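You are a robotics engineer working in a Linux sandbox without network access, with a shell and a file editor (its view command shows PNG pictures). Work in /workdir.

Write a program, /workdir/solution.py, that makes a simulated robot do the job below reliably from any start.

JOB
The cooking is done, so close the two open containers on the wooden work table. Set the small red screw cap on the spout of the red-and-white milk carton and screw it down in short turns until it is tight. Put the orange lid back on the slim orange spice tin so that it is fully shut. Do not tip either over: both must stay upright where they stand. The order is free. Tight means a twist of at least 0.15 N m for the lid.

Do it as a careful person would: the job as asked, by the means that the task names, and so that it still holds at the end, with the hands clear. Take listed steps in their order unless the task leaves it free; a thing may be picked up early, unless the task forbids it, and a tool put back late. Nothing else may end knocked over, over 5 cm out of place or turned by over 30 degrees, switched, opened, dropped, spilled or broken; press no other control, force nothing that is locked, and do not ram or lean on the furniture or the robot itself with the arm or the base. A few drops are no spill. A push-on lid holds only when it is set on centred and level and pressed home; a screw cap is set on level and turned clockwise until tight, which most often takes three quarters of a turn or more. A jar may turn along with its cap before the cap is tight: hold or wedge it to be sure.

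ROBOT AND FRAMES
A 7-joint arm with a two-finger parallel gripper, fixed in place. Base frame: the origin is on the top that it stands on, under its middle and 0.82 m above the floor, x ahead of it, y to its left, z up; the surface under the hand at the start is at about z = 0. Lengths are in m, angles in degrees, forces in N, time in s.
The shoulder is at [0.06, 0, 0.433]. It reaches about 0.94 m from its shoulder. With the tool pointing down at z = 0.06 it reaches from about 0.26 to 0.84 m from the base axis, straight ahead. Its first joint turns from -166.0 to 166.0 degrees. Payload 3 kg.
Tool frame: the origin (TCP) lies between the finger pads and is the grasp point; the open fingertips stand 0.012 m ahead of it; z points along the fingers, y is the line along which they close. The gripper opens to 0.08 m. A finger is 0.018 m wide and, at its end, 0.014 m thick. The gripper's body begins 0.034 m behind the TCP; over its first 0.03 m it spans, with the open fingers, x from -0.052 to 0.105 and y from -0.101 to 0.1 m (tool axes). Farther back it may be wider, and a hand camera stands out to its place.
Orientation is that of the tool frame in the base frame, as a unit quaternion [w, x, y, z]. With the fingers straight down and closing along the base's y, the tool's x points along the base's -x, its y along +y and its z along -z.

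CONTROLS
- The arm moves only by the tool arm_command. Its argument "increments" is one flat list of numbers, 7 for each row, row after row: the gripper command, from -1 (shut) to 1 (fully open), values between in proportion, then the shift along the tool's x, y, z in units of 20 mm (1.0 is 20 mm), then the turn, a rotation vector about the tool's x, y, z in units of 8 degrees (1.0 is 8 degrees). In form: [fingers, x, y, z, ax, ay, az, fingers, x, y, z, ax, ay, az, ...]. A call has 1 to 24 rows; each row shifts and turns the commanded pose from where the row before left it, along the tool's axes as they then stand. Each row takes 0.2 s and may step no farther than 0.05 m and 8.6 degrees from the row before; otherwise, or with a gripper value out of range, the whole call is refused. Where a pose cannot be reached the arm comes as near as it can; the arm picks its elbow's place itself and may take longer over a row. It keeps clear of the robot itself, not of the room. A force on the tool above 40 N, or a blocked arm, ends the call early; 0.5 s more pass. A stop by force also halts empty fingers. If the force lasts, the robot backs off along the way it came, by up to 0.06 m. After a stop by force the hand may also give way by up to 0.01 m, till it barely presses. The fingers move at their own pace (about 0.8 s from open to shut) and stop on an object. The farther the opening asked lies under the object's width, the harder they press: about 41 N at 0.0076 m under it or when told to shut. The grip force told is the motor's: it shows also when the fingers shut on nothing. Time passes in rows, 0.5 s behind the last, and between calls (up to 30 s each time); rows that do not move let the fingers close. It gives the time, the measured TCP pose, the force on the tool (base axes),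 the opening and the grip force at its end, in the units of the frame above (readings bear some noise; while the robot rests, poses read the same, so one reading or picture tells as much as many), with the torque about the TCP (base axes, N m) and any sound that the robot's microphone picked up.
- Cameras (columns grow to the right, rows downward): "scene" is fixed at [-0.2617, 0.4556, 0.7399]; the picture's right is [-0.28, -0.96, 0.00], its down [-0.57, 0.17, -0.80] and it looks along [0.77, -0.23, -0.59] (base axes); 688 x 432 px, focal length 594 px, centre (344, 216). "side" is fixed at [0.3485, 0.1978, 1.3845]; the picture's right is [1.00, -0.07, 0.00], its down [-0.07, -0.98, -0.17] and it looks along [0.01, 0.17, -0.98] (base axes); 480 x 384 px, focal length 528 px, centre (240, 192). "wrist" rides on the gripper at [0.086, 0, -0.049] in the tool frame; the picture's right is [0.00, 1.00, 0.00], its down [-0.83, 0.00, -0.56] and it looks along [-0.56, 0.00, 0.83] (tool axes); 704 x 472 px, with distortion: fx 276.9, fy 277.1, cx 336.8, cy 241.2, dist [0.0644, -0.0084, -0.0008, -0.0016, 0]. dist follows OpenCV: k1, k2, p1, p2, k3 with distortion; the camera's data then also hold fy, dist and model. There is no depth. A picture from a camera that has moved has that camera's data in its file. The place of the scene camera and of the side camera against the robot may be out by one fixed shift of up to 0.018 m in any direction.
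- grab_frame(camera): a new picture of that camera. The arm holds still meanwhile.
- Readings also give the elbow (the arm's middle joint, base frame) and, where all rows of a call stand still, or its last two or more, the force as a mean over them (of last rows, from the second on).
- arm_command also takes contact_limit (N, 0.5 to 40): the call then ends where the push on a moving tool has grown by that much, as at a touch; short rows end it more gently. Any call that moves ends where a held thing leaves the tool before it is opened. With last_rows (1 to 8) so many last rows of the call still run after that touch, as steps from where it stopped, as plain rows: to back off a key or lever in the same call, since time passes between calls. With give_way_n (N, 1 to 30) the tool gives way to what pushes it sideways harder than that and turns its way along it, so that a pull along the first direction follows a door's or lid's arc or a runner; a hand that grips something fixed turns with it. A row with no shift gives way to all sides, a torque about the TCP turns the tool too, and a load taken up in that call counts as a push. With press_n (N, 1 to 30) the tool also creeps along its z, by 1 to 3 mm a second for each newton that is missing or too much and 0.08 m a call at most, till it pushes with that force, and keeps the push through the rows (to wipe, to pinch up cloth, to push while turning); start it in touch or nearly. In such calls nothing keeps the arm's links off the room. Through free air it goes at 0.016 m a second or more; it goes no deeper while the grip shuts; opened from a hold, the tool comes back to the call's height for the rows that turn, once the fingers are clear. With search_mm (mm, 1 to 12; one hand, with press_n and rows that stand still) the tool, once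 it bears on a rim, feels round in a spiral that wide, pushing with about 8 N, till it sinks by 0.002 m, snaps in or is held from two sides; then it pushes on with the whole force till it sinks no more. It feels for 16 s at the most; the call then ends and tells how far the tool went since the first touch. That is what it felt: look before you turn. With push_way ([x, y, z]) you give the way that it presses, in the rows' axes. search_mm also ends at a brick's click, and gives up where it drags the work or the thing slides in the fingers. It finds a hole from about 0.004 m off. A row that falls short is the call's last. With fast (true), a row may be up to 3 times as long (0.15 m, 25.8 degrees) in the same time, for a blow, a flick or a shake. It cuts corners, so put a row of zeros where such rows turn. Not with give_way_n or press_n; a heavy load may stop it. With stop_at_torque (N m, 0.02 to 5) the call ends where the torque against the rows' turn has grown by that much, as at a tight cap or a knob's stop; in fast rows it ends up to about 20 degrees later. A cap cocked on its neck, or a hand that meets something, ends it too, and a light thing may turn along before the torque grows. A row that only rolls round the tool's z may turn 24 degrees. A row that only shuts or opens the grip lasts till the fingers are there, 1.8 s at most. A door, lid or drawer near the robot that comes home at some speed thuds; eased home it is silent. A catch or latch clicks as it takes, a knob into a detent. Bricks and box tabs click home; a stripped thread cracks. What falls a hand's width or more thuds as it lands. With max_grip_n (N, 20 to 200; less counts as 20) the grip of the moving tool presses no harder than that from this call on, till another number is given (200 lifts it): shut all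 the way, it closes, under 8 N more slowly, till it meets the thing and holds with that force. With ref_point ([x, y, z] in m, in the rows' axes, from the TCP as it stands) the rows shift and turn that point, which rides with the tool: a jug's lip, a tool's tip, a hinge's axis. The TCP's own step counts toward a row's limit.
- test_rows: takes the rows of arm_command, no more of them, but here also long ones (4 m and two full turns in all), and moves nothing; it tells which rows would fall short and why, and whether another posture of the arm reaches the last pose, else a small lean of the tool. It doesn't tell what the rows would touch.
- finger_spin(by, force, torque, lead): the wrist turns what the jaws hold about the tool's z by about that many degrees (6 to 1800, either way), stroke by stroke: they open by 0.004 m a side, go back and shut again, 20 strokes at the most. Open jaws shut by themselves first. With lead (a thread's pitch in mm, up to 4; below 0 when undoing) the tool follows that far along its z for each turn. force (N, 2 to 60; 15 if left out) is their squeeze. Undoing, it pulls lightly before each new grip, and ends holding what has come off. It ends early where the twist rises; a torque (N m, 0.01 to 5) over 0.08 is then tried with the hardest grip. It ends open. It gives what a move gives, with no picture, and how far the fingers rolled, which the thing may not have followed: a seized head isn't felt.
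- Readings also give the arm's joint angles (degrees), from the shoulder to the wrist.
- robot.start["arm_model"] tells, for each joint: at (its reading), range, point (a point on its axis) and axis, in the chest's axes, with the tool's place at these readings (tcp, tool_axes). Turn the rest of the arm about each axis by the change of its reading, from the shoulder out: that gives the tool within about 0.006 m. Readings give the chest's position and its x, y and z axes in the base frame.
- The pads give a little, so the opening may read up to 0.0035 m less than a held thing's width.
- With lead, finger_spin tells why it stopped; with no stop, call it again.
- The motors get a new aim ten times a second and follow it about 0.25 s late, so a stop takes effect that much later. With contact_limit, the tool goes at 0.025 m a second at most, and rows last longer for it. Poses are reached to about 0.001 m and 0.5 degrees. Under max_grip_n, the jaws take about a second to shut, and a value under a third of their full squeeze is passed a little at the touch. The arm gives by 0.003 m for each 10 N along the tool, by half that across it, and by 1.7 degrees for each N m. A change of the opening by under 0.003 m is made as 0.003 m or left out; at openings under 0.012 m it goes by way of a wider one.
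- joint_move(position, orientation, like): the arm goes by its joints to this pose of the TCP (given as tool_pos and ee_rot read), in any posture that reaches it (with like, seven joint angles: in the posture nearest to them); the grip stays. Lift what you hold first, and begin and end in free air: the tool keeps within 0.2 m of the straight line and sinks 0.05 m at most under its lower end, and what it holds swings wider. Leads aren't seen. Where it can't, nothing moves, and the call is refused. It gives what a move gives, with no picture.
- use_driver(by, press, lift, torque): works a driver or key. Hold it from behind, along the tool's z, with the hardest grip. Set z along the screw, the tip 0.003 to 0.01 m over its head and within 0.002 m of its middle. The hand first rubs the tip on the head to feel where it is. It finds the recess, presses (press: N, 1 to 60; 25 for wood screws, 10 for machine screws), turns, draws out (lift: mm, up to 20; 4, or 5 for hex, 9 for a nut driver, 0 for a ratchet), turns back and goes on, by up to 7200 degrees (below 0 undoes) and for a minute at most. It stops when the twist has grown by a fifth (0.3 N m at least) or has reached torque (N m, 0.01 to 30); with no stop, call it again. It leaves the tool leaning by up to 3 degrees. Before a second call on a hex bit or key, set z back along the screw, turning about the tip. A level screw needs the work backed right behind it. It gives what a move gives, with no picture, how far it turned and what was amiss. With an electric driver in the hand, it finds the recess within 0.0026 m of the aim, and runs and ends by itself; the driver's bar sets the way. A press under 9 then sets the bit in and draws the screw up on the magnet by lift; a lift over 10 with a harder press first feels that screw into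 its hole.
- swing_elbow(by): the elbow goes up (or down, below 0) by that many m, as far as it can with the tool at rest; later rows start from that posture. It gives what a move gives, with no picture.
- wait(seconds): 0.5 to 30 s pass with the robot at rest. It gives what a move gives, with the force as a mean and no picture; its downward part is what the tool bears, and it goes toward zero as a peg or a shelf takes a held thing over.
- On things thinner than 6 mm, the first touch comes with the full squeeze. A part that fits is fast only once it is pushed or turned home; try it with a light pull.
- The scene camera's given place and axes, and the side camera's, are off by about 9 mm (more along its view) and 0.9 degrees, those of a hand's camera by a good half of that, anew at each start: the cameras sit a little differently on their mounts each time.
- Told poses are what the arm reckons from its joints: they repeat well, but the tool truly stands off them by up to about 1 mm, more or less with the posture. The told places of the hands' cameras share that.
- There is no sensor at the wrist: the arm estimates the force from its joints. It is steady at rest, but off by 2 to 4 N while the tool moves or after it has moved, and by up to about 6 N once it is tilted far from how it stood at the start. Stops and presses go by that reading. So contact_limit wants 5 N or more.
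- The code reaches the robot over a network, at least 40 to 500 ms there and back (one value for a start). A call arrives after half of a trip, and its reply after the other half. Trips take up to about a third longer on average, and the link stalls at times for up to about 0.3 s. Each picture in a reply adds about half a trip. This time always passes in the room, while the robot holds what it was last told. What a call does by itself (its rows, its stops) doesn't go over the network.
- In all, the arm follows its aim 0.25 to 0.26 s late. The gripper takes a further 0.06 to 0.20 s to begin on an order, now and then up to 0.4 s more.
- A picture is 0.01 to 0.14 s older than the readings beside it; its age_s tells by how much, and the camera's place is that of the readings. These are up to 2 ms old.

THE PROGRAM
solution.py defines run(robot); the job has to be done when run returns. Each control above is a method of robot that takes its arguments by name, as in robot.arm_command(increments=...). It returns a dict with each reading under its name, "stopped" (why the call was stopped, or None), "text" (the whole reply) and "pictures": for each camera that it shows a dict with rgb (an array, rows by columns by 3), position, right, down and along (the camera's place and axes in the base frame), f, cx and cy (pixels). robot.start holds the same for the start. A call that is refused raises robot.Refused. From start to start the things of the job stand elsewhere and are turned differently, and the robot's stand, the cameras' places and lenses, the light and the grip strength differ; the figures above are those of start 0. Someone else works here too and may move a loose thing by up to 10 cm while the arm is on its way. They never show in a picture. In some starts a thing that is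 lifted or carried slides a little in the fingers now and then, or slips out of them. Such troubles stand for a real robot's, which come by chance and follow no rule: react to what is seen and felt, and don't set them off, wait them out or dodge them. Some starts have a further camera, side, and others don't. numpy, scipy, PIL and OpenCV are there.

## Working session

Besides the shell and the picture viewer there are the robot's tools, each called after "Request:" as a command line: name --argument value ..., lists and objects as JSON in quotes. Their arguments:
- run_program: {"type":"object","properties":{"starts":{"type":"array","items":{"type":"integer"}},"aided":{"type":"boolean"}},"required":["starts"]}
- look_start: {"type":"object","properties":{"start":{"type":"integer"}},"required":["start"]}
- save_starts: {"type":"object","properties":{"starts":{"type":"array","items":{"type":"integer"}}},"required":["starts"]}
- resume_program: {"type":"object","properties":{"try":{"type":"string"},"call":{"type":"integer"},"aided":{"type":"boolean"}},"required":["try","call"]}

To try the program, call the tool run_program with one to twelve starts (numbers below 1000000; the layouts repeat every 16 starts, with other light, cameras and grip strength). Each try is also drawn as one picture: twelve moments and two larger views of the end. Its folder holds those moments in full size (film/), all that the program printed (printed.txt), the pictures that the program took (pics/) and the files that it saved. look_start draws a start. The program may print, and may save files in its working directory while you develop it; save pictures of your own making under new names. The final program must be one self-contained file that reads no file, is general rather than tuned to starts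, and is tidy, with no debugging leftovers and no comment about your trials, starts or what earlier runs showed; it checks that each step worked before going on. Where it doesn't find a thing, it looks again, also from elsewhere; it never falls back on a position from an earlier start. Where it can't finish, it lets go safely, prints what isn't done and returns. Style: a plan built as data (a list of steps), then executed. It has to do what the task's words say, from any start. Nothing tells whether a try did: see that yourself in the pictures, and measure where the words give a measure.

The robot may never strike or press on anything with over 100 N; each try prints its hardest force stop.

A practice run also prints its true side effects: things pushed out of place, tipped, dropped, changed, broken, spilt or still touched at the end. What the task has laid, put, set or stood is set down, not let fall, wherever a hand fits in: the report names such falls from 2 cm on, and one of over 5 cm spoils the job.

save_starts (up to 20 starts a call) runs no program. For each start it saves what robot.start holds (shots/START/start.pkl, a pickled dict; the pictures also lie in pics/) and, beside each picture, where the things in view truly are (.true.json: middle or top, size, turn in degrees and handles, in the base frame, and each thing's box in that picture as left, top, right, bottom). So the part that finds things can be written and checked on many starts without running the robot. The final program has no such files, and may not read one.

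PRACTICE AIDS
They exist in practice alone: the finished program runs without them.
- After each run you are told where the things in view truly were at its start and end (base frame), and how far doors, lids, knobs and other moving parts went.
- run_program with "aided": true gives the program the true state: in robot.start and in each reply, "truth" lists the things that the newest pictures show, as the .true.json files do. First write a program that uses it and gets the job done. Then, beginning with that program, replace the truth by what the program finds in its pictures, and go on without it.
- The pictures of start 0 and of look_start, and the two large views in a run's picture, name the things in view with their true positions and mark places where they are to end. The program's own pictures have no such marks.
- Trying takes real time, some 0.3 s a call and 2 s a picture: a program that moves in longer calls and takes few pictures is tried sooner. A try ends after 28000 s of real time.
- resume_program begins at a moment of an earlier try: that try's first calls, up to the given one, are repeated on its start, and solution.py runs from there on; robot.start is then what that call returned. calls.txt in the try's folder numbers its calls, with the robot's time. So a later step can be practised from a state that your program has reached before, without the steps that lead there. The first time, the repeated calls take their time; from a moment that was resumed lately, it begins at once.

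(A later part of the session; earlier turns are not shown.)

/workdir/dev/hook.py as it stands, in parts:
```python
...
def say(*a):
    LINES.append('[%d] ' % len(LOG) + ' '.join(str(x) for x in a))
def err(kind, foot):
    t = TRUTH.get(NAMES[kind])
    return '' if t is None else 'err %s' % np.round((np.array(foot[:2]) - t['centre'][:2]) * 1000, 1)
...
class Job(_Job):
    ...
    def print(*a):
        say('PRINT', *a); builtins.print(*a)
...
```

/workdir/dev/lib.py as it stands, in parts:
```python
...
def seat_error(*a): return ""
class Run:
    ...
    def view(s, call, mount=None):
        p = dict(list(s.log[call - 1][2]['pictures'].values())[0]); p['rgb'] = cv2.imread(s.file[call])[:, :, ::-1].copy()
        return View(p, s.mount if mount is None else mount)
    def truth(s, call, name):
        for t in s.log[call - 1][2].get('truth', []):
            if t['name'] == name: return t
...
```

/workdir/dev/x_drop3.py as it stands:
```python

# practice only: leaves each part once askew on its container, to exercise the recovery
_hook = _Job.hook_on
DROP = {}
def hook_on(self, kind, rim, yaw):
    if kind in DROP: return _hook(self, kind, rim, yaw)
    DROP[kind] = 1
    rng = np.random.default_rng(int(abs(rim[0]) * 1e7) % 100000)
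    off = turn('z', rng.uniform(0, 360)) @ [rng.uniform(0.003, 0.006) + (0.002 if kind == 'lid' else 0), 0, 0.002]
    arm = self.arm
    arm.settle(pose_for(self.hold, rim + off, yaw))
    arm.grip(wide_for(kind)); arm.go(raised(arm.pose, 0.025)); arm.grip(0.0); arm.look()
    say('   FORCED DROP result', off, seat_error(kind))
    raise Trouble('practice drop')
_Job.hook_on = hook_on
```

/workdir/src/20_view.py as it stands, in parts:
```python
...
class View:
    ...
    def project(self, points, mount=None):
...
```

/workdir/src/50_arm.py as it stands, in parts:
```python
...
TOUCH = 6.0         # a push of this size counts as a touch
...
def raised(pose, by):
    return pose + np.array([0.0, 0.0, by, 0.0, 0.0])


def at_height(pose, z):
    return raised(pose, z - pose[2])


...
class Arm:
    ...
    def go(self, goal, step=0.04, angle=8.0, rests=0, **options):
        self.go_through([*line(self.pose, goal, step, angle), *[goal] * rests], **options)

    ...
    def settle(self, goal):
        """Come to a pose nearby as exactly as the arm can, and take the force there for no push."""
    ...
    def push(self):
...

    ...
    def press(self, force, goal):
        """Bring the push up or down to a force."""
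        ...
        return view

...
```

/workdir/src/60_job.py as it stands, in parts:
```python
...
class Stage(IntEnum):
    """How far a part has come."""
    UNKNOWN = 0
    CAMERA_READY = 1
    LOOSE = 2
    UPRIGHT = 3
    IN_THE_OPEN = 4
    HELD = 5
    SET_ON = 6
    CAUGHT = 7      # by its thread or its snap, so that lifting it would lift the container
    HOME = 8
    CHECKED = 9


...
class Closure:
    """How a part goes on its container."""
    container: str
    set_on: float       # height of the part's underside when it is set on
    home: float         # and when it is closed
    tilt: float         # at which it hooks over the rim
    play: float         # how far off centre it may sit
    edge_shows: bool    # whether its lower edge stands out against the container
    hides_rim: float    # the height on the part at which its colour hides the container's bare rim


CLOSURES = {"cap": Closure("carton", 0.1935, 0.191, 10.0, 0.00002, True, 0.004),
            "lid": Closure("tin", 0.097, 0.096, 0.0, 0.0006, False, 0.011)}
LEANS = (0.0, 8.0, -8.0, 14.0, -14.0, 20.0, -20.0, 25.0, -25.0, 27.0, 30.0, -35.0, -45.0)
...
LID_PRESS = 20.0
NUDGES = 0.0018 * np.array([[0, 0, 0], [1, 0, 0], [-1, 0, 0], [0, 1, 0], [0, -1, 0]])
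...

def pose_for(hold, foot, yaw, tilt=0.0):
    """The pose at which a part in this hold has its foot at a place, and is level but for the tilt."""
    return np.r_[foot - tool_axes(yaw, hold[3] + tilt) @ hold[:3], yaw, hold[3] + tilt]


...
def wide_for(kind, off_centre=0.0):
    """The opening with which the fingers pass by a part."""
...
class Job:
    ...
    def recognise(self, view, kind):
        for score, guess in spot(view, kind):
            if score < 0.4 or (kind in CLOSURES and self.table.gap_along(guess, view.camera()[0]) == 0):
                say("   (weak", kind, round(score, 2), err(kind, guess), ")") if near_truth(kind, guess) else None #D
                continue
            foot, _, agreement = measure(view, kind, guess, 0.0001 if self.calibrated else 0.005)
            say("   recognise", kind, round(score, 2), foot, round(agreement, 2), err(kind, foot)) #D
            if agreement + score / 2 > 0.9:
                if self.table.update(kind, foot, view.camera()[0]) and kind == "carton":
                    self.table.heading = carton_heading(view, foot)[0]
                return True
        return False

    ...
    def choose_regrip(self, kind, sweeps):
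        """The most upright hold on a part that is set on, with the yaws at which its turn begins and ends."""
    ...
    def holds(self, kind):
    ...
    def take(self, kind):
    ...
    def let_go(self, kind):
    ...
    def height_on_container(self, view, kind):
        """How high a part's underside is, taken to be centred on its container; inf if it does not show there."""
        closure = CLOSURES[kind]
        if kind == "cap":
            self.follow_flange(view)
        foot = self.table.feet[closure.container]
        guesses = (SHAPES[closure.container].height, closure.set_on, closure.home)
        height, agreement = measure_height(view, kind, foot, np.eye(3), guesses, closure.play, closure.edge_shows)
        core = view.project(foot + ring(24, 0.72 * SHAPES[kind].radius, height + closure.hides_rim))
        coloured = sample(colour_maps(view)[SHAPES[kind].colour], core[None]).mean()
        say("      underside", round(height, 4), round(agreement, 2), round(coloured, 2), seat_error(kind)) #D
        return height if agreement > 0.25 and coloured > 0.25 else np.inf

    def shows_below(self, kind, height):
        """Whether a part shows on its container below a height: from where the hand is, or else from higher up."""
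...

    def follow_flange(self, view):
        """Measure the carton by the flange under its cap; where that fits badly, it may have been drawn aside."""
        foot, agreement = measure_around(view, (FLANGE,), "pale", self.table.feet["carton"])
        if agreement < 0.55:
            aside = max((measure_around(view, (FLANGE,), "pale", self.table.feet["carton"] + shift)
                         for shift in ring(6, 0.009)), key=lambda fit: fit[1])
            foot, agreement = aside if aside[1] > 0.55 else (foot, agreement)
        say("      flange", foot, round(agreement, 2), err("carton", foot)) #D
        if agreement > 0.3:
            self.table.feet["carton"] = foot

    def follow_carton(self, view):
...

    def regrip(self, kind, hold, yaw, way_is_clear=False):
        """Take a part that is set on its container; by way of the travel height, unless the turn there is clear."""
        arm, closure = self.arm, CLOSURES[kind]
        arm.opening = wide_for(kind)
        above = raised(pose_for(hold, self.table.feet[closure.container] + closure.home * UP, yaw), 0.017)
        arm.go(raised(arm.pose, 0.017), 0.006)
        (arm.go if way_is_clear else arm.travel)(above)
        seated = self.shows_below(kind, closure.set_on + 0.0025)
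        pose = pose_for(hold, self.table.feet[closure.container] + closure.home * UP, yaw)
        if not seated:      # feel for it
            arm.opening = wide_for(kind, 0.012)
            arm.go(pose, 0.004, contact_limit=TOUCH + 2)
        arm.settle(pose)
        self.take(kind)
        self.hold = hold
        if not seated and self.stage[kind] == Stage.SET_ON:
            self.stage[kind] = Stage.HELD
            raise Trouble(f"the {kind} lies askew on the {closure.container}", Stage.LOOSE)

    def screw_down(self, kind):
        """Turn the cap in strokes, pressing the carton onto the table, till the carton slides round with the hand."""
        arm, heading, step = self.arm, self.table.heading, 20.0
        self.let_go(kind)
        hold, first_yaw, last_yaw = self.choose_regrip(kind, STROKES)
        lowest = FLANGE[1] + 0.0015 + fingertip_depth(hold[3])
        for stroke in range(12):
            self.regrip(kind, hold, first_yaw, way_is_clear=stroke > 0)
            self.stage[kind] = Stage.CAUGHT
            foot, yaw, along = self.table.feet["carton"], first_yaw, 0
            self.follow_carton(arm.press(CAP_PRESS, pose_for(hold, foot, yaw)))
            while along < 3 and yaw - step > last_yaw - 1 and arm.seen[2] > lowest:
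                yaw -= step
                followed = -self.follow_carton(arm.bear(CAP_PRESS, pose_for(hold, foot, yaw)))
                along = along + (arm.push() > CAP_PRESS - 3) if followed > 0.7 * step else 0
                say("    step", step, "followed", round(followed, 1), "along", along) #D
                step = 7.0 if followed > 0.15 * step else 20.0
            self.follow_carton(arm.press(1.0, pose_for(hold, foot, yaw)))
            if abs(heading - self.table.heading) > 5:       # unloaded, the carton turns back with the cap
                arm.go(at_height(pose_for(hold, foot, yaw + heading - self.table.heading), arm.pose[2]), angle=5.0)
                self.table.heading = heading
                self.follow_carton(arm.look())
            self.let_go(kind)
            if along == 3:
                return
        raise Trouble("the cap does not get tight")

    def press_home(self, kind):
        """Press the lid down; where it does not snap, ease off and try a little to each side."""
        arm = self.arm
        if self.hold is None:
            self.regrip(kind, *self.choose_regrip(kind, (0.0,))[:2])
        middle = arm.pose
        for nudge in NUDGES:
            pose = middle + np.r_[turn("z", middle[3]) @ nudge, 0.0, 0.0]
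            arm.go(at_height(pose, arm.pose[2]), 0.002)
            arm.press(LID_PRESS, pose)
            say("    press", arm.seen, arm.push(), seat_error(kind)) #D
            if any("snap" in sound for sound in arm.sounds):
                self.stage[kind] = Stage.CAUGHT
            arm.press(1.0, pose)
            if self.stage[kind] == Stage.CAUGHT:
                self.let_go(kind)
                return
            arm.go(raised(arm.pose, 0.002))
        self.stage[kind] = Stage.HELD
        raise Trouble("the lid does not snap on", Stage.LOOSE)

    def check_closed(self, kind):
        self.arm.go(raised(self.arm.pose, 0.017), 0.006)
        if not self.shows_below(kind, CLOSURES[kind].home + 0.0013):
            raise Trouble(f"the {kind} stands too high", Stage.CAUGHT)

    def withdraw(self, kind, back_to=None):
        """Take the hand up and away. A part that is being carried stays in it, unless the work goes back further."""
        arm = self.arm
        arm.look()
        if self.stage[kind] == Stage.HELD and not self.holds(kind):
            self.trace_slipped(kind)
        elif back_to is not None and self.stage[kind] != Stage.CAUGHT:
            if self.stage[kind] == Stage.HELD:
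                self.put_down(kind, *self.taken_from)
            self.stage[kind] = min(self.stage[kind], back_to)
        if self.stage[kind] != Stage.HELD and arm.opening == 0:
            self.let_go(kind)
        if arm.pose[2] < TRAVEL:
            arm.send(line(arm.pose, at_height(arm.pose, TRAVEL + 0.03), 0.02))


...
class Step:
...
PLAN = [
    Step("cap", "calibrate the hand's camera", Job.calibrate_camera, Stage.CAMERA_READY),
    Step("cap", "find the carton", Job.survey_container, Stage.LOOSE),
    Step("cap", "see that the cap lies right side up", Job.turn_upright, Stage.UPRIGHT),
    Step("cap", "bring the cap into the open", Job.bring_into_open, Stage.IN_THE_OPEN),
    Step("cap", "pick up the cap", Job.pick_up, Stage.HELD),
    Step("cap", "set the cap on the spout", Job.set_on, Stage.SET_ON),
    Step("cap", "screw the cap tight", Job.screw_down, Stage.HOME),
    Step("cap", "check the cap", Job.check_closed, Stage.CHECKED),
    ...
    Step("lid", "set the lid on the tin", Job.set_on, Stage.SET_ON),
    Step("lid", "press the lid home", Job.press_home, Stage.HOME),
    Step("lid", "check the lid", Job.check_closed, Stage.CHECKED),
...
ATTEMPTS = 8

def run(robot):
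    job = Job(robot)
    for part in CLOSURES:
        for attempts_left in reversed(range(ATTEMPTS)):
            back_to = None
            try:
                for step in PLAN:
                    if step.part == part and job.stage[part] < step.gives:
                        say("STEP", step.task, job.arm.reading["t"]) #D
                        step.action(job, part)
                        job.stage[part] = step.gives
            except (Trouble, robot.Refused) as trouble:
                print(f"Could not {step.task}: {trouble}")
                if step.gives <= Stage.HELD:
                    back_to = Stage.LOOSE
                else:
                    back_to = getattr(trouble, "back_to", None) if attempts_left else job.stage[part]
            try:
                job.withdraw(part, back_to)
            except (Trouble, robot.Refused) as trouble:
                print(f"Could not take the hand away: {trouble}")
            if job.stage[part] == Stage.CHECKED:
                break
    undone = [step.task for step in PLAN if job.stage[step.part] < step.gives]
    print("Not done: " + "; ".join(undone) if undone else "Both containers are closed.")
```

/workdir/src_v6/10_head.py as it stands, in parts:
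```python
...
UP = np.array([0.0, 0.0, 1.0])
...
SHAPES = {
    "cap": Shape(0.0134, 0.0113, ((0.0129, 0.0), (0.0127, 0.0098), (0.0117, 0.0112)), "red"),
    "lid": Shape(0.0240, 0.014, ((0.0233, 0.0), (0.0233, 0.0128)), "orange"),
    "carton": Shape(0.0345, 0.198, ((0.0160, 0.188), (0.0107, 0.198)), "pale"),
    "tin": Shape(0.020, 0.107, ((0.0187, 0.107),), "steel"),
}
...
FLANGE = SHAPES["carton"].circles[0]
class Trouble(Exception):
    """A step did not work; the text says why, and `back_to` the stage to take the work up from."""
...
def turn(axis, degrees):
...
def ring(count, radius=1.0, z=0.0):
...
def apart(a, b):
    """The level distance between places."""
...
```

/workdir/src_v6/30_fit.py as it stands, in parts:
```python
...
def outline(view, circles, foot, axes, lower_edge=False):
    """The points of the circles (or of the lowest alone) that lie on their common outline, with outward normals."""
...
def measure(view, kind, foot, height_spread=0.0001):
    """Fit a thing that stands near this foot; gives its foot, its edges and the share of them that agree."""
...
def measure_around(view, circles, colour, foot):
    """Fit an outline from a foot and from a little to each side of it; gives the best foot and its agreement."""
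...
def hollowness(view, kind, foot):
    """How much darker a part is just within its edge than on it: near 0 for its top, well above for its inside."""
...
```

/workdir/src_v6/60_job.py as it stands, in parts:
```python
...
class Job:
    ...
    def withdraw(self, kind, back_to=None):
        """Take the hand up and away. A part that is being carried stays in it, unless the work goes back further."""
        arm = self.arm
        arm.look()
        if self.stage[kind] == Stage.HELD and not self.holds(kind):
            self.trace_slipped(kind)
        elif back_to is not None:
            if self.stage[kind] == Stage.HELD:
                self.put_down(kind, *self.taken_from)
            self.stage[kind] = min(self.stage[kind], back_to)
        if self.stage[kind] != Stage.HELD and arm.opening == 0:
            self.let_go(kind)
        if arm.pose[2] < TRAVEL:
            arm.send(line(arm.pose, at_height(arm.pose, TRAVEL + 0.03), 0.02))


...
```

```bash
cd /workdir && cat runs/029*/dbg.txt runs/03[034]*/dbg.txt | grep underside | python -c "
import sys,re,numpy as np
R=[]
for l in sys.stdin:
    m=re.search(r'underside ([\d.]+) ([\d.]+) ([\d.]+) part \[([^\]]*)\] tilt (\d+) cont \[([^\]]*)\]',l)
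    if m:
        p=np.array(eval(m.group(4))); c=np.array(eval(m.group(6)))
        R.append([*map(float,m.groups()[:3]),p[2],int(m.group(5)),np.linalg.norm(p[:2]-c)])
R=np.array(R); np.set_printoptions(precision=2,suppress=True,linewidth=200)
for name,sel,lim in (('cap',R[:,0]>0.15,0.196),('lid',R[:,0]<0.15,0.0995)):
    S=R[sel]; on=(S[:,3]>0.09)&(S[:,5]<0.02)
    good=on&(S[:,4]<6)&(S[:,5]<0.003); bad=on&(S[:,4]>=12)&(S[:,0]<lim)&(S[:,1]>0.2)
    print(name,'seated',good.sum(),'agr',np.sort(S[good,1])[:25],'col',np.sort(S[good,2])[:25])
    print('   low ones',S[good&((S[:,1]<0.55)|(S[:,2]<0.8))][:,1:3].tolist())
    print('   askew',S[bad][:,1:3].tolist())
"
```

```text
cap seated 181 agr [0.   0.   0.   0.23 0.24 0.29 0.79 0.81 0.83 0.83 0.86 0.88 0.88 0.88 0.88 0.88 0.9  0.9  0.9  0.9  0.9  0.9  0.9  0.9  0.9 ] col [0.18 0.31 0.32 0.33 0.41 0.41 0.43 0.46 0.46 0.48 0.48 0.49 0.49 0.49 0.5  0.5  0.51 0.51 0.51 0.51 0.51 0.52 0.52 0.52 0.52]
   low ones [[1.0, 0.5], [1.0, 0.52], [1.0, 0.51], [1.0, 0.46], [0.9, 0.41], [0.79, 0.32], [0.9, 0.18], [0.83, 0.41], [1.0, 0.46], [1.0, 0.33], [1.0, 0.31], [0.86, 0.6], [0.98, 0.66], [1.0, 0.54], [1.0, 0.53], [1.0, 0.43], [1.0, 0.54], [1.0, 0.51], [0.81, 0.69], [0.9, 0.75], [0.88, 0.78], [0.93, 0.7], [0.9, 0.76], [0.95, 0.72], [0.95, 0.66], [1.0, 0.52], [1.0, 0.51], [1.0, 0.5], [1.0, 0.48], [0.98, 0.49], [0.9, 0.6], [0.93, 0.51], [0.98, 0.54], [0.93, 0.53], [0.95, 0.54], [0.93, 0.52], [0.93, 0.7], [0.95, 0.69], [0.88, 0.78], [0.0, 0.99], [0.0, 0.96], [0.0, 0.94], [0.29, 0.78], [0.24, 0.74], [0.23, 0.65], [0.98, 0.53], [1.0, 0.58], [1.0, 0.53], [0.98, 0.75], [0.98, 0.63], [1.0, 0.68], [1.0, 0.55], [1.0, 0.58], [1.0, 0.55], [1.0, 0.79], [1.0, 0.54], [0.98, 0.54], [1.0, 0.52], [1.0, 0.54], [1.0, 0.52], [1.0, 0.52], [1.0, 0.49], [1.0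, 0.51], [1.0, 0.49], [1.0, 0.48], [0.93, 0.64], [1.0, 0.69], [0.95, 0.72], [0.95, 0.72], [0.93, 0.58], [0.93, 0.59], [1.0, 0.58], [1.0, 0.57], [0.98, 0.58], [1.0, 0.57], [1.0, 0.56], [1.0, 0.55], [0.95, 0.59], [0.98, 0.6]]
   askew [[0.33, 0.53], [0.52, 0.45], [0.49, 0.38], [0.29, 0.75], [0.43, 0.54], [0.21, 1.0], [0.67, 1.0], [0.3, 0.69], [0.26, 0.6], [0.26, 0.6], [0.36, 0.51], [0.52, 0.4]]
lid seated 55 agr [0.4  0.43 0.46 0.53 0.57 0.66 0.67 0.67 0.67 0.67 0.68 0.73 0.73 0.73 0.74 0.74 0.74 0.75 0.76 0.77 0.77 0.78 0.78 0.78 0.79] col [0.01 0.09 0.11 0.32 0.42 0.59 0.61 0.63 0.63 0.64 0.68 0.68 0.71 0.72 0.74 0.83 0.84 0.86 0.89 0.9  0.92 0.92 0.97 0.97 0.98]
   low ones [[0.68, 0.32], [0.67, 0.11], [0.73, 0.01], [0.78, 0.09], [0.9, 0.61], [0.93, 0.63], [0.53, 1.0], [0.67, 0.63], [0.82, 0.59], [0.57, 0.64], [0.4, 0.72], [0.43, 0.68], [0.46, 0.42], [0.76, 0.71], [0.78, 0.68], [0.74, 0.74]]
   askew [[0.32, 0.88], [0.33, 0.88], [0.23, 0.96], [0.23, 0.99], [0.26, 1.0], [0.24, 0.83], [0.22, 0.85], [0.23, 0.85], [0.24, 0.9], [0.24, 0.88]]
```

```bash
cd /workdir && awk '/FORCED DROP/{n++} n==2' runs/034_start40/dbg.txt | grep -v "posture" | grep -n "recognise lid\|weak lid\|PRINT\|TRUE\|grip\|underside" | head -40 | cut -c1-200; python - <<'E'
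import sys; sys.path.insert(0,'/workdir/dev')
from lib import *
r=Run('034_start40'); print([c for c in r.file if c>480][:40])
E
```

```text
2:[309] PRINT Could not set the lid on the tin: practice drop
4:[312]    regrip 0.0 0.0 75.44256473229419 0.02
5:[316]       underside 0.0986 0.23 0.99 part [0.531, 0.533, 0.107] tilt 30 cont [0.535, 0.544] yaw 160.0 tilt 0 rel -22.0
6:[318]       underside 0.0967 0.26 1.0 part [0.531, 0.533, 0.107] tilt 30 cont [0.535, 0.544] yaw 160.0 tilt 0 rel -22.0
7:[321]    grip 0.0482 34.1
9:[335]    TRUE MOVE cinnamon tin lid [0.531 0.531 0.106] -> [0.533 0.497 0.007] tilt 179
15:[455] PRINT Could not press the lid home: the lid does not snap on
17:[458]    regrip 0.0 0.0 75.44256473229419 0.02
18:[462]       underside 0.1063 0.18 0.0 part [0.532, 0.493, 0.007] tilt 180 cont [0.535, 0.538] yaw 152.0 tilt 0 rel 97.0
19:[464]       underside 0.1069 0.15 0.0 part [0.532, 0.493, 0.007] tilt 180 cont [0.535, 0.538] yaw 152.0 tilt 0 rel 97.0
20:[466]       underside 0.1065 0.18 0.07 part [0.532, 0.493, 0.007] tilt 180 cont [0.535, 0.538] yaw 152.0 tilt 0 rel 97.0
21:[475]    grip 0.0382 34.1
22:[475] PRINT Could not press the lid home: the fingers shut to 0.038 m, not on the lid
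26:[480]    recognise lid 0.61 [ 0.5295  0.4888 -0.    ] 0.63 err [-2.5 -4.2]
28:[486]    recognise lid 0.69 [0.5329 0.4906 0.    ] 0.5 err [ 0.9 -2.4]
29:[486]    recognise lid 0.44 [0.8851 0.3405 0.    ] 0.32 err [ 353.1 -152.5]
31:[486]    recognise lid 0.6 [0.5338 0.49   0.    ] 0.51 err [ 1.8 -3. ]
33:[486]    recognise lid 0.69 [0.5332 0.4897 0.    ] 0.49 err [ 1.2 -3.3]
36:[488]    recognise lid 0.61 [ 0.5297  0.4892 -0.    ] 0.66 err [-2.3 -3.8]
38:[494]    recognise lid 0.68 [0.5318 0.4908 0.    ] 0.53 err [-0.2 -2.2]
40:[494]    recognise lid 0.67 [0.5344 0.49   0.    ] 0.48 err [ 2.4 -3. ]
42:[494]    recognise lid 0.68 [0.5333 0.49   0.    ] 0.5 err [ 1.3 -3. ]
45:[496]    recognise lid 0.6 [0.5298 0.4897 0.    ] 0.63 err [-2.2 -3.3]
47:[502]    recognise lid 0.68 [0.5325 0.4902 0.    ] 0.53 err [ 0.5 -2.8]
48:[502]    recognise lid 0.43 [0.8838 0.3407 0.    ] 0.34 err [ 351.8 -152.3]
50:[502]    recognise lid 0.69 [0.5346 0.4892 0.    ] 0.47 err [ 2.6 -3.8]
52:[502]    recognise lid 0.67 [0.5328 0.4897 0.    ] 0.48 err [ 0.8 -3.3]
55:[504]    recognise lid 0.6 [ 0.5296  0.4894 -0.    ] 0.6 err [-2.4 -3.6]
58:[506]    recognise lid 0.64 [0.53   0.4889 0.    ] 0.67 err [-2.  -4.1]
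60:[512]    recognise lid 0.68 [0.5334 0.4903 0.    ] 0.5 err [ 1.4 -2.7]
62:[512]    recognise lid 0.64 [0.534  0.4898 0.    ] 0.54 err [ 2.  -3.2]
64:[512]    recognise lid 0.69 [0.5331 0.4901 0.    ] 0.43 err [ 1.1 -2.9]
65:[512] PRINT Could not see that the lid lies right side up: the lid does not show from above where it seemed to be
69:[515]    recognise lid 0.61 [0.5296 0.4887 0.    ] 0.65 err [-2.4 -4.3]
71:[521]    recognise lid 0.67 [0.5334 0.4905 0.    ] 0.48 err [ 1.4 -2.5]
73:[521]    recognise lid 0.62 [0.5339 0.49   0.    ] 0.53 err [ 1.9 -3. ]
75:[521]    recognise lid 0.68 [0.5328 0.4899 0.    ] 0.5 err [ 0.8 -3.1]
78:[523]    recognise lid 0.62 [0.5298 0.4891 0.    ] 0.61 err [-2.2 -3.9]
80:[529]    recognise lid 0.69 [0.5336 0.491  0.    ] 0.5 err [ 1.6 -2. ]
82:[529]    recognise lid 0.66 [0.5319 0.4903 0.    ] 0.48 err [-0.1 -2.7]
[482, 484, 486, 488, 490, 492, 494, 496, 498, 500, 502, 504, 506, 508, 510, 512, 513, 515, 517, 519, 521, 523, 525, 527, 529, 531, 533, 535, 537, 539, 541, 543, 545, 546, 548, 550, 552, 554, 556, 559]
```

```bash
cd /workdir && cat > dev/t_ov.py <<'E'
import sys; sys.path.insert(0,'/workdir/dev')
from lib import *
ims=[]
for name,calls in (('034_start40',(480,482,486,494)),):
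  r=Run(name)
  for c in calls:
    v=r.view(c); t=np.array(r.truth(c,'cinnamon tin lid')['centre'])*[1,1,0]
    f,e,a=measure(v,'lid',t); p=v.project(t+0.007*UP).astype(int); s=5
    im=cv2.resize(v.rgb[p[1]-32:p[1]+32,p[0]-32:p[0]+32,::-1],None,fx=s,fy=s,interpolation=cv2.INTER_CUBIC); im=cv2.convertScaleAbs(im,alpha=1.8)
    raw=im.copy()
    for q in e.pixels: cv2.circle(im,tuple((((q-p+32)+0.5)*s).astype(int)),1,(0,255,0),-1)
    for q in outline(v,SHAPES['lid'].circles,f,np.eye(3))[1]: cv2.circle(im,tuple((((q-p+32)+0.5)*s).astype(int)),1,(255,0,0),-1)
    ims.append(np.vstack([raw,im])); print(c,a,(f-t)*1e3,len(e.points),e.sought,hollowness(v,'lid',f))
cv2.imwrite('/workdir/v/a.png',np.hstack(ims))
E
python dev/t_ov.py
```

```text
Traceback (most recent call last):
  File "/workdir/dev/t_ov.py", line 7, in <module>
    v=r.view(c); t=np.array(r.truth(c,'cinnamon tin lid')['centre'])*[1,1,0]
                            ~~~~~~~~~~~~~~~~~~~~~~~~~~~~~^^^^^^^^^^
TypeError: 'NoneType' object is not subscriptable
```

View /workdir/v/a.png

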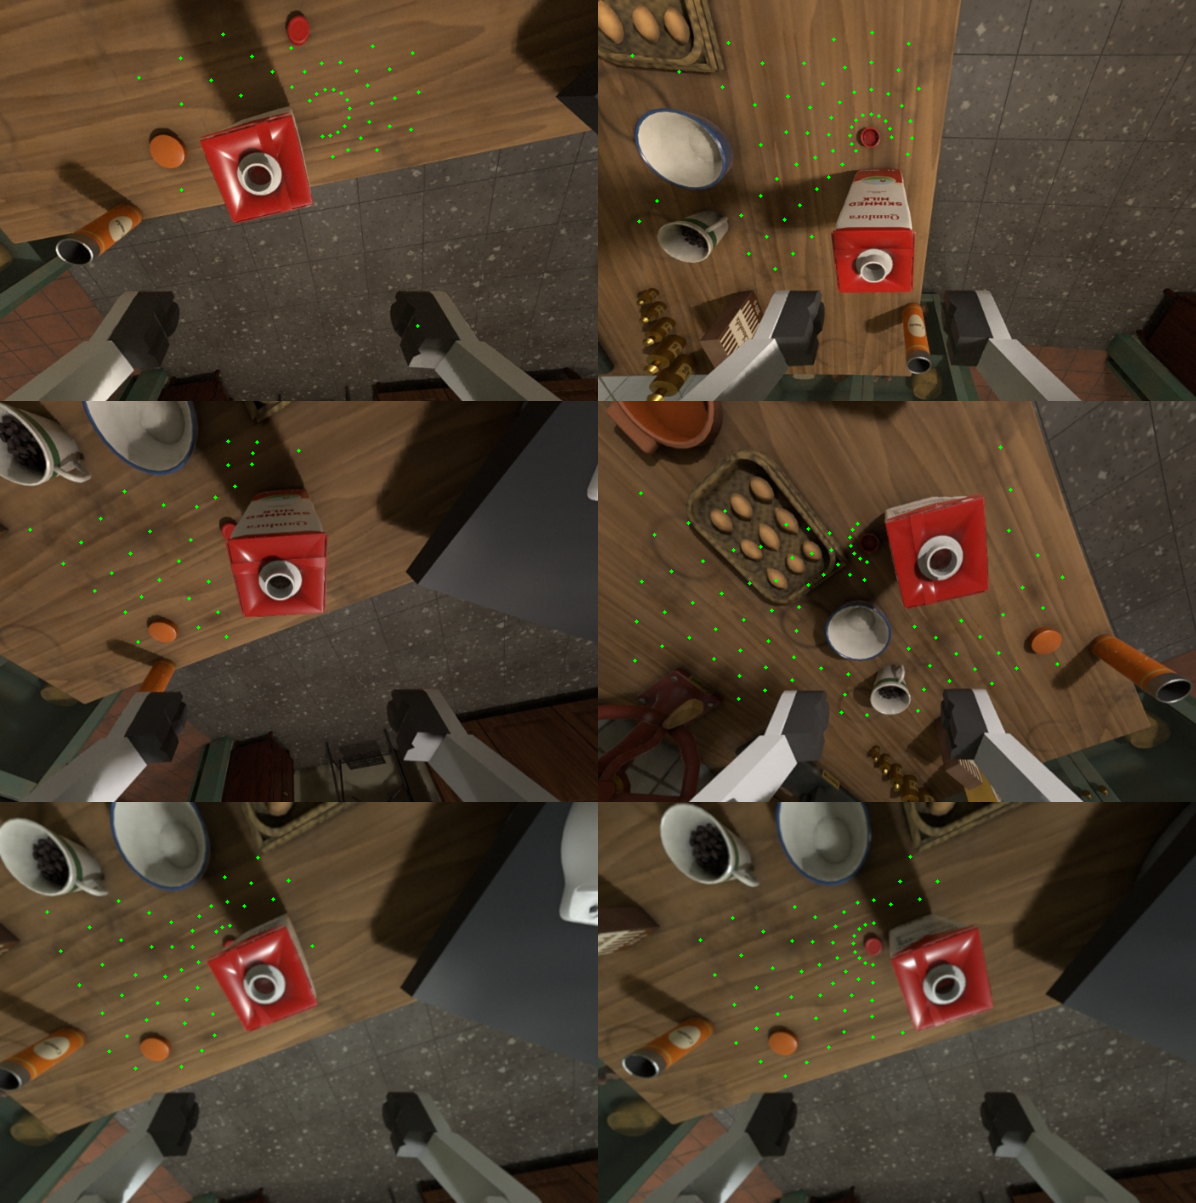

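```bash
cd /workdir && rm v/a.png && sed -i "s/np.array(r.truth(c,'cinnamon tin lid')\['centre'\])\*\[1,1,0\]/np.array([0.532,0.493,0])/" dev/t_ov.py && python dev/t_ov.py
```

```text
480 0.6630434782608695 [-2.5432 -4.2812 -0.0009] 79 92 0.22916013
482 0.4891304347826087 [ 1.1863 -3.3671  0.0048] 64 92 0.22019416
486 0.532608695652174 [ 0.642  -2.3422  0.0055] 79 92 0.461392
494 0.5543478260869565 [-0.2705 -2.1184  0.0025] 76 92 0.5285442
```

View /workdir/v/a.png

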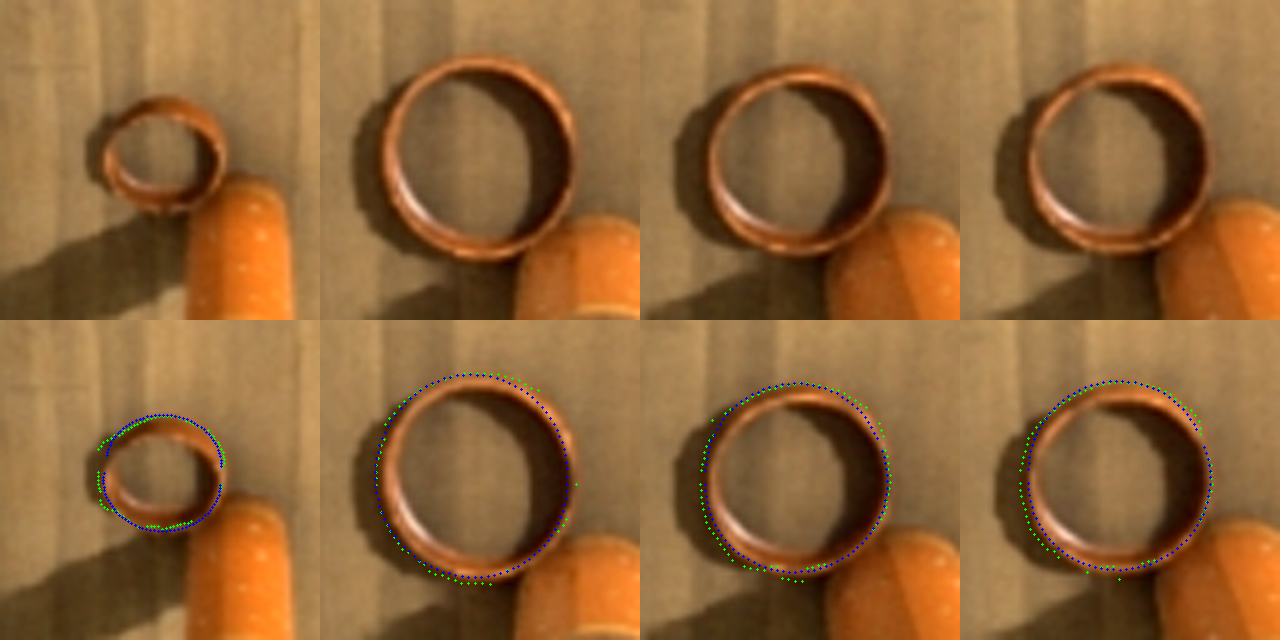

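```bash
cd /workdir && cat runs/02[5-9]*/dbg.txt runs/03[034]*/dbg.txt | grep "recognise" | python -c "
import sys,re,numpy as np,collections
D=collections.defaultdict(list)
for l in sys.stdin:
    m=re.search(r'recognise (\w+) ([\d.]+) \[[^\]]*\] ([\d.]+) err \[([^\]]*)\]',l)
    if m:
        e=np.linalg.norm(np.array(m.group(4).split(),float)); D[m.group(1),e>20].append(round(float(m.group(3))+float(m.group(2))/2,2))
for k in sorted(D): 
    v=sorted(D[k]); print(k,len(v),v[-14:] if k[1] else [sum(x<t for x in v) for t in (0.7,0.8,0.85,0.9,1.0)])
"
```

```text
('cap', np.False_) 433 [5, 11, 14, 17, 46]
('cap', np.True_) 71 [0.59, 0.59, 0.6, 0.61, 0.62, 0.62, 0.66, 0.67, 0.67, 0.67, 0.68, 0.71, 0.72, 0.73]
('carton', np.False_) 477 [10, 13, 16, 20, 31]
('carton', np.True_) 5 [0.35, 0.38, 0.38, 0.41, 0.45]
('lid', np.False_) 811 [6, 16, 55, 74, 114]
('lid', np.True_) 217 [0.8, 0.8, 0.8, 0.8, 0.81, 0.81, 0.81, 0.81, 0.81, 0.81, 0.81, 0.82, 0.83, 0.84]
('tin', np.False_) 869 [35, 38, 41, 47, 60]
('tin', np.True_) 166 [0.5, 0.5, 0.5, 0.5, 0.51, 0.53, 0.57, 0.59, 0.59, 0.61, 0.66, 0.67, 0.68, 1.03]
```

```bash
cd /workdir && python - <<'E'
import re
def sub(path, old, new):
    s=open(path).read(); assert s.count(old)==1,(path,old,s.count(old)); open(path,'w').write(s.replace(old,new))
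def subfn(path, name, new):
    s=open(path).read(); m=re.search(r'^    def %s\(.*?(?=^    def |^    # ---|^\S)'%name,s,re.S|re.M); open(path,'w').write(s[:m.start()]+new+s[m.end():])
J='src/60_job.py'
sub(J,"    CAUGHT = 7      # by its thread or its snap, so that lifting it would lift the container\n","    SQUARE = 7\n")
sub(J,"            self.stage[kind] = Stage.CAUGHT\n            foot, yaw","            foot, yaw")
sub(J,'stands too high", Stage.CAUGHT)','stands too high", Stage.SQUARE)')
sub(J,"        elif back_to is not None and self.stage[kind] != Stage.CAUGHT:\n","        elif back_to is not None:\n")
sub(J,'''    hides_rim: float    # the height on the part at which its colour hides the container's bare rim
''','''    hides_rim: float    # the height on the part at which its colour hides the container's bare rim
    agreement: float    # the least share of its outline that fits a picture when it sits squarely
''')
sub(J,"True, 0.004)","True, 0.004, 0.6)"); sub(J,"False, 0.011)","False, 0.011, 0.3)")
sub(J,"return height if agreement > 0.25 and","return height if agreement > closure.agreement and")
sub(J,'''            if agreement + score / 2 > 0.9:
''','''            expected = kind in self.table.feet and apart(foot, self.table.feet[kind]) < 0.015
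            if agreement + score / 2 > (0.75 if expected else 0.9):
''')
subfn(J,'follow_flange','''    def follow_flange(self, view):
        """Measure the carton by the flange under its cap; where that fits badly, it may have been drawn aside."""
        known = self.table.feet["carton"]
        fits = [measure_around(view, (FLANGE,), "pale", known)]
        if fits[0][1] < 0.55:
            fits += [measure_around(view, (FLANGE,), "pale", known + shift) for shift in ring(6, 0.009)]
        good = [fit for fit in fits if fit[1] > (0.3 if apart(fit[0], known) < 0.005 else 0.55)]
        self.table.feet["carton"] = max(good, key=lambda fit: fit[1], default=(known,))[0]
        say("      flange", self.table.feet["carton"], round(max(good, key=lambda fit: fit[1], default=(0, 0))[1], 2), err("carton", self.table.feet["carton"])) #D

''')
subfn(J,'regrip','''    def regrip(self, kind, hold, yaw, way_is_clear=False):
        """Grip a part that is on its container, and give whether it was seen to sit squarely there.

        The hand comes by way of the travel height, unless the turn to the yaw is clear.
        """
        arm, closure = self.arm, CLOSURES[kind]

        def seat():
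            return pose_for(hold, self.table.feet[closure.container] + closure.home * UP, yaw)

        arm.opening = wide_for(kind)
        arm.go(raised(arm.pose, 0.017), 0.006)
        (arm.go if way_is_clear else arm.travel)(raised(seat(), 0.017))
        square = self.shows_below(kind, closure.set_on + 0.0025)
        if not square:
            arm.opening = wide_for(kind, 0.012)
            arm.go(seat(), 0.004, contact_limit=TOUCH + 2)
        arm.settle(seat())
        self.take(kind)
        self.hold = hold
        return square

    def set_square(self, kind):
        """A part that has left the fingers on its container may lie askew: pinch it to the middle from two sides."""
        if self.hold is not None:
            return
        hold, *yaws = self.choose_regrip(kind, (80.0, 60.0, 40.0, 0.0))
        for pinch in range(6):
            square = self.regrip(kind, hold, yaws[pinch % 2], way_is_clear=pinch > 0)
            self.let_go(kind)
            say("   pinched", square, seat_error(kind)) #D
            if square and pinch > 0:
                return
        raise Trouble(f"the {kind} stays askew")

''')
subfn(J,'press_home','''    def press_home(self, kind):
        """Press the lid down; where it does not snap, ease off and try a little to each side."""
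        arm = self.arm
        if self.hold is None:
            self.regrip(kind, *self.choose_regrip(kind, (0.0,))[:2])
        middle = arm.pose
        for nudge in NUDGES:
            pose = middle + np.r_[turn("z", middle[3]) @ nudge, 0.0, 0.0]
            arm.go(at_height(pose, arm.pose[2]), 0.002)
            arm.press(LID_PRESS, pose)
            say("    press", arm.seen, arm.push(), seat_error(kind)) #D
            arm.press(1.0, pose)
            if any("snap" in sound for sound in arm.sounds):
                self.let_go(kind)
                return
            if not self.holds(kind):
                raise Trouble("the lid has slipped out", Stage.SET_ON)
            arm.go(raised(arm.pose, 0.002))
        arm.go(at_height(middle, arm.pose[2]), 0.002)
        raise Trouble("the lid does not snap on", Stage.SET_ON)

''')
sub(J,'''    Step("cap", "screw the cap tight"''','''    Step("cap", "see that the cap sits squarely", Job.set_square, Stage.SQUARE),
    Step("cap", "screw the cap tight"''')
sub(J,'''    Step("lid", "press the lid home"''','''    Step("lid", "see that the lid sits squarely", Job.set_square, Stage.SQUARE),
    Step("lid", "press the lid home"''')
s=open(J).read(); i=s.index('def run(robot):')
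open(J,'w').write(s[:i]+'''def work_on(job, part, troubles):
    """Do a part's remaining steps; after a trouble, gives the stage to go back to, or None to go on from there."""
    for step in PLAN:
        if step.part == part and job.stage[part] < step.gives:
            say("STEP", step.task, job.arm.reading["t"]) #D
            try:
                step.action(job, part)
            except troubles as trouble:
                print(f"Could not {step.task}: {trouble}")
                return Stage.LOOSE if step.gives <= Stage.HELD else getattr(trouble, "back_to", None)
            job.stage[part] = step.gives
    return None


def clear_hand(job, part, back_to, troubles):
    for _ in range(3):
        try:
            job.withdraw(part, back_to)
            return
        except troubles as trouble:
            print(f"Could not take the hand away: {trouble}")


def run(robot):
    job, troubles = Job(robot), (Trouble, robot.Refused)
    for part in CLOSURES:
        for attempts_left in reversed(range(ATTEMPTS)):
            back_to = work_on(job, part, troubles)
            clear_hand(job, part, back_to if attempts_left else job.stage[part], troubles)
            if job.stage[part] == Stage.CHECKED:
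                break
    undone = [step.task for step in PLAN if job.stage[step.part] < step.gives]
    print("Not done: " + "; ".join(undone) if undone else "Both containers are closed.")
''')
E
sed -n '/def withdraw/,/^# ---/p' src/60_job.py; ./build.sh dev dev/x_drop3.py
```

```text
    def withdraw(self, kind, back_to=None):
        """Take the hand up and away. A part that is being carried stays in it, unless the work goes back further."""
        arm = self.arm
        arm.look()
        if self.stage[kind] == Stage.HELD and not self.holds(kind):
            self.trace_slipped(kind)
        elif back_to is not None:
            if self.stage[kind] == Stage.HELD:
                self.put_down(kind, *self.taken_from)
            self.stage[kind] = min(self.stage[kind], back_to)
        if self.stage[kind] != Stage.HELD and arm.opening == 0:
            self.let_go(kind)
        if arm.pose[2] < TRAVEL:
            arm.send(line(arm.pose, at_height(arm.pose, TRAVEL + 0.03), 0.02))


# ---------------------------------------------------------------- the plan
1548 solution.py
```

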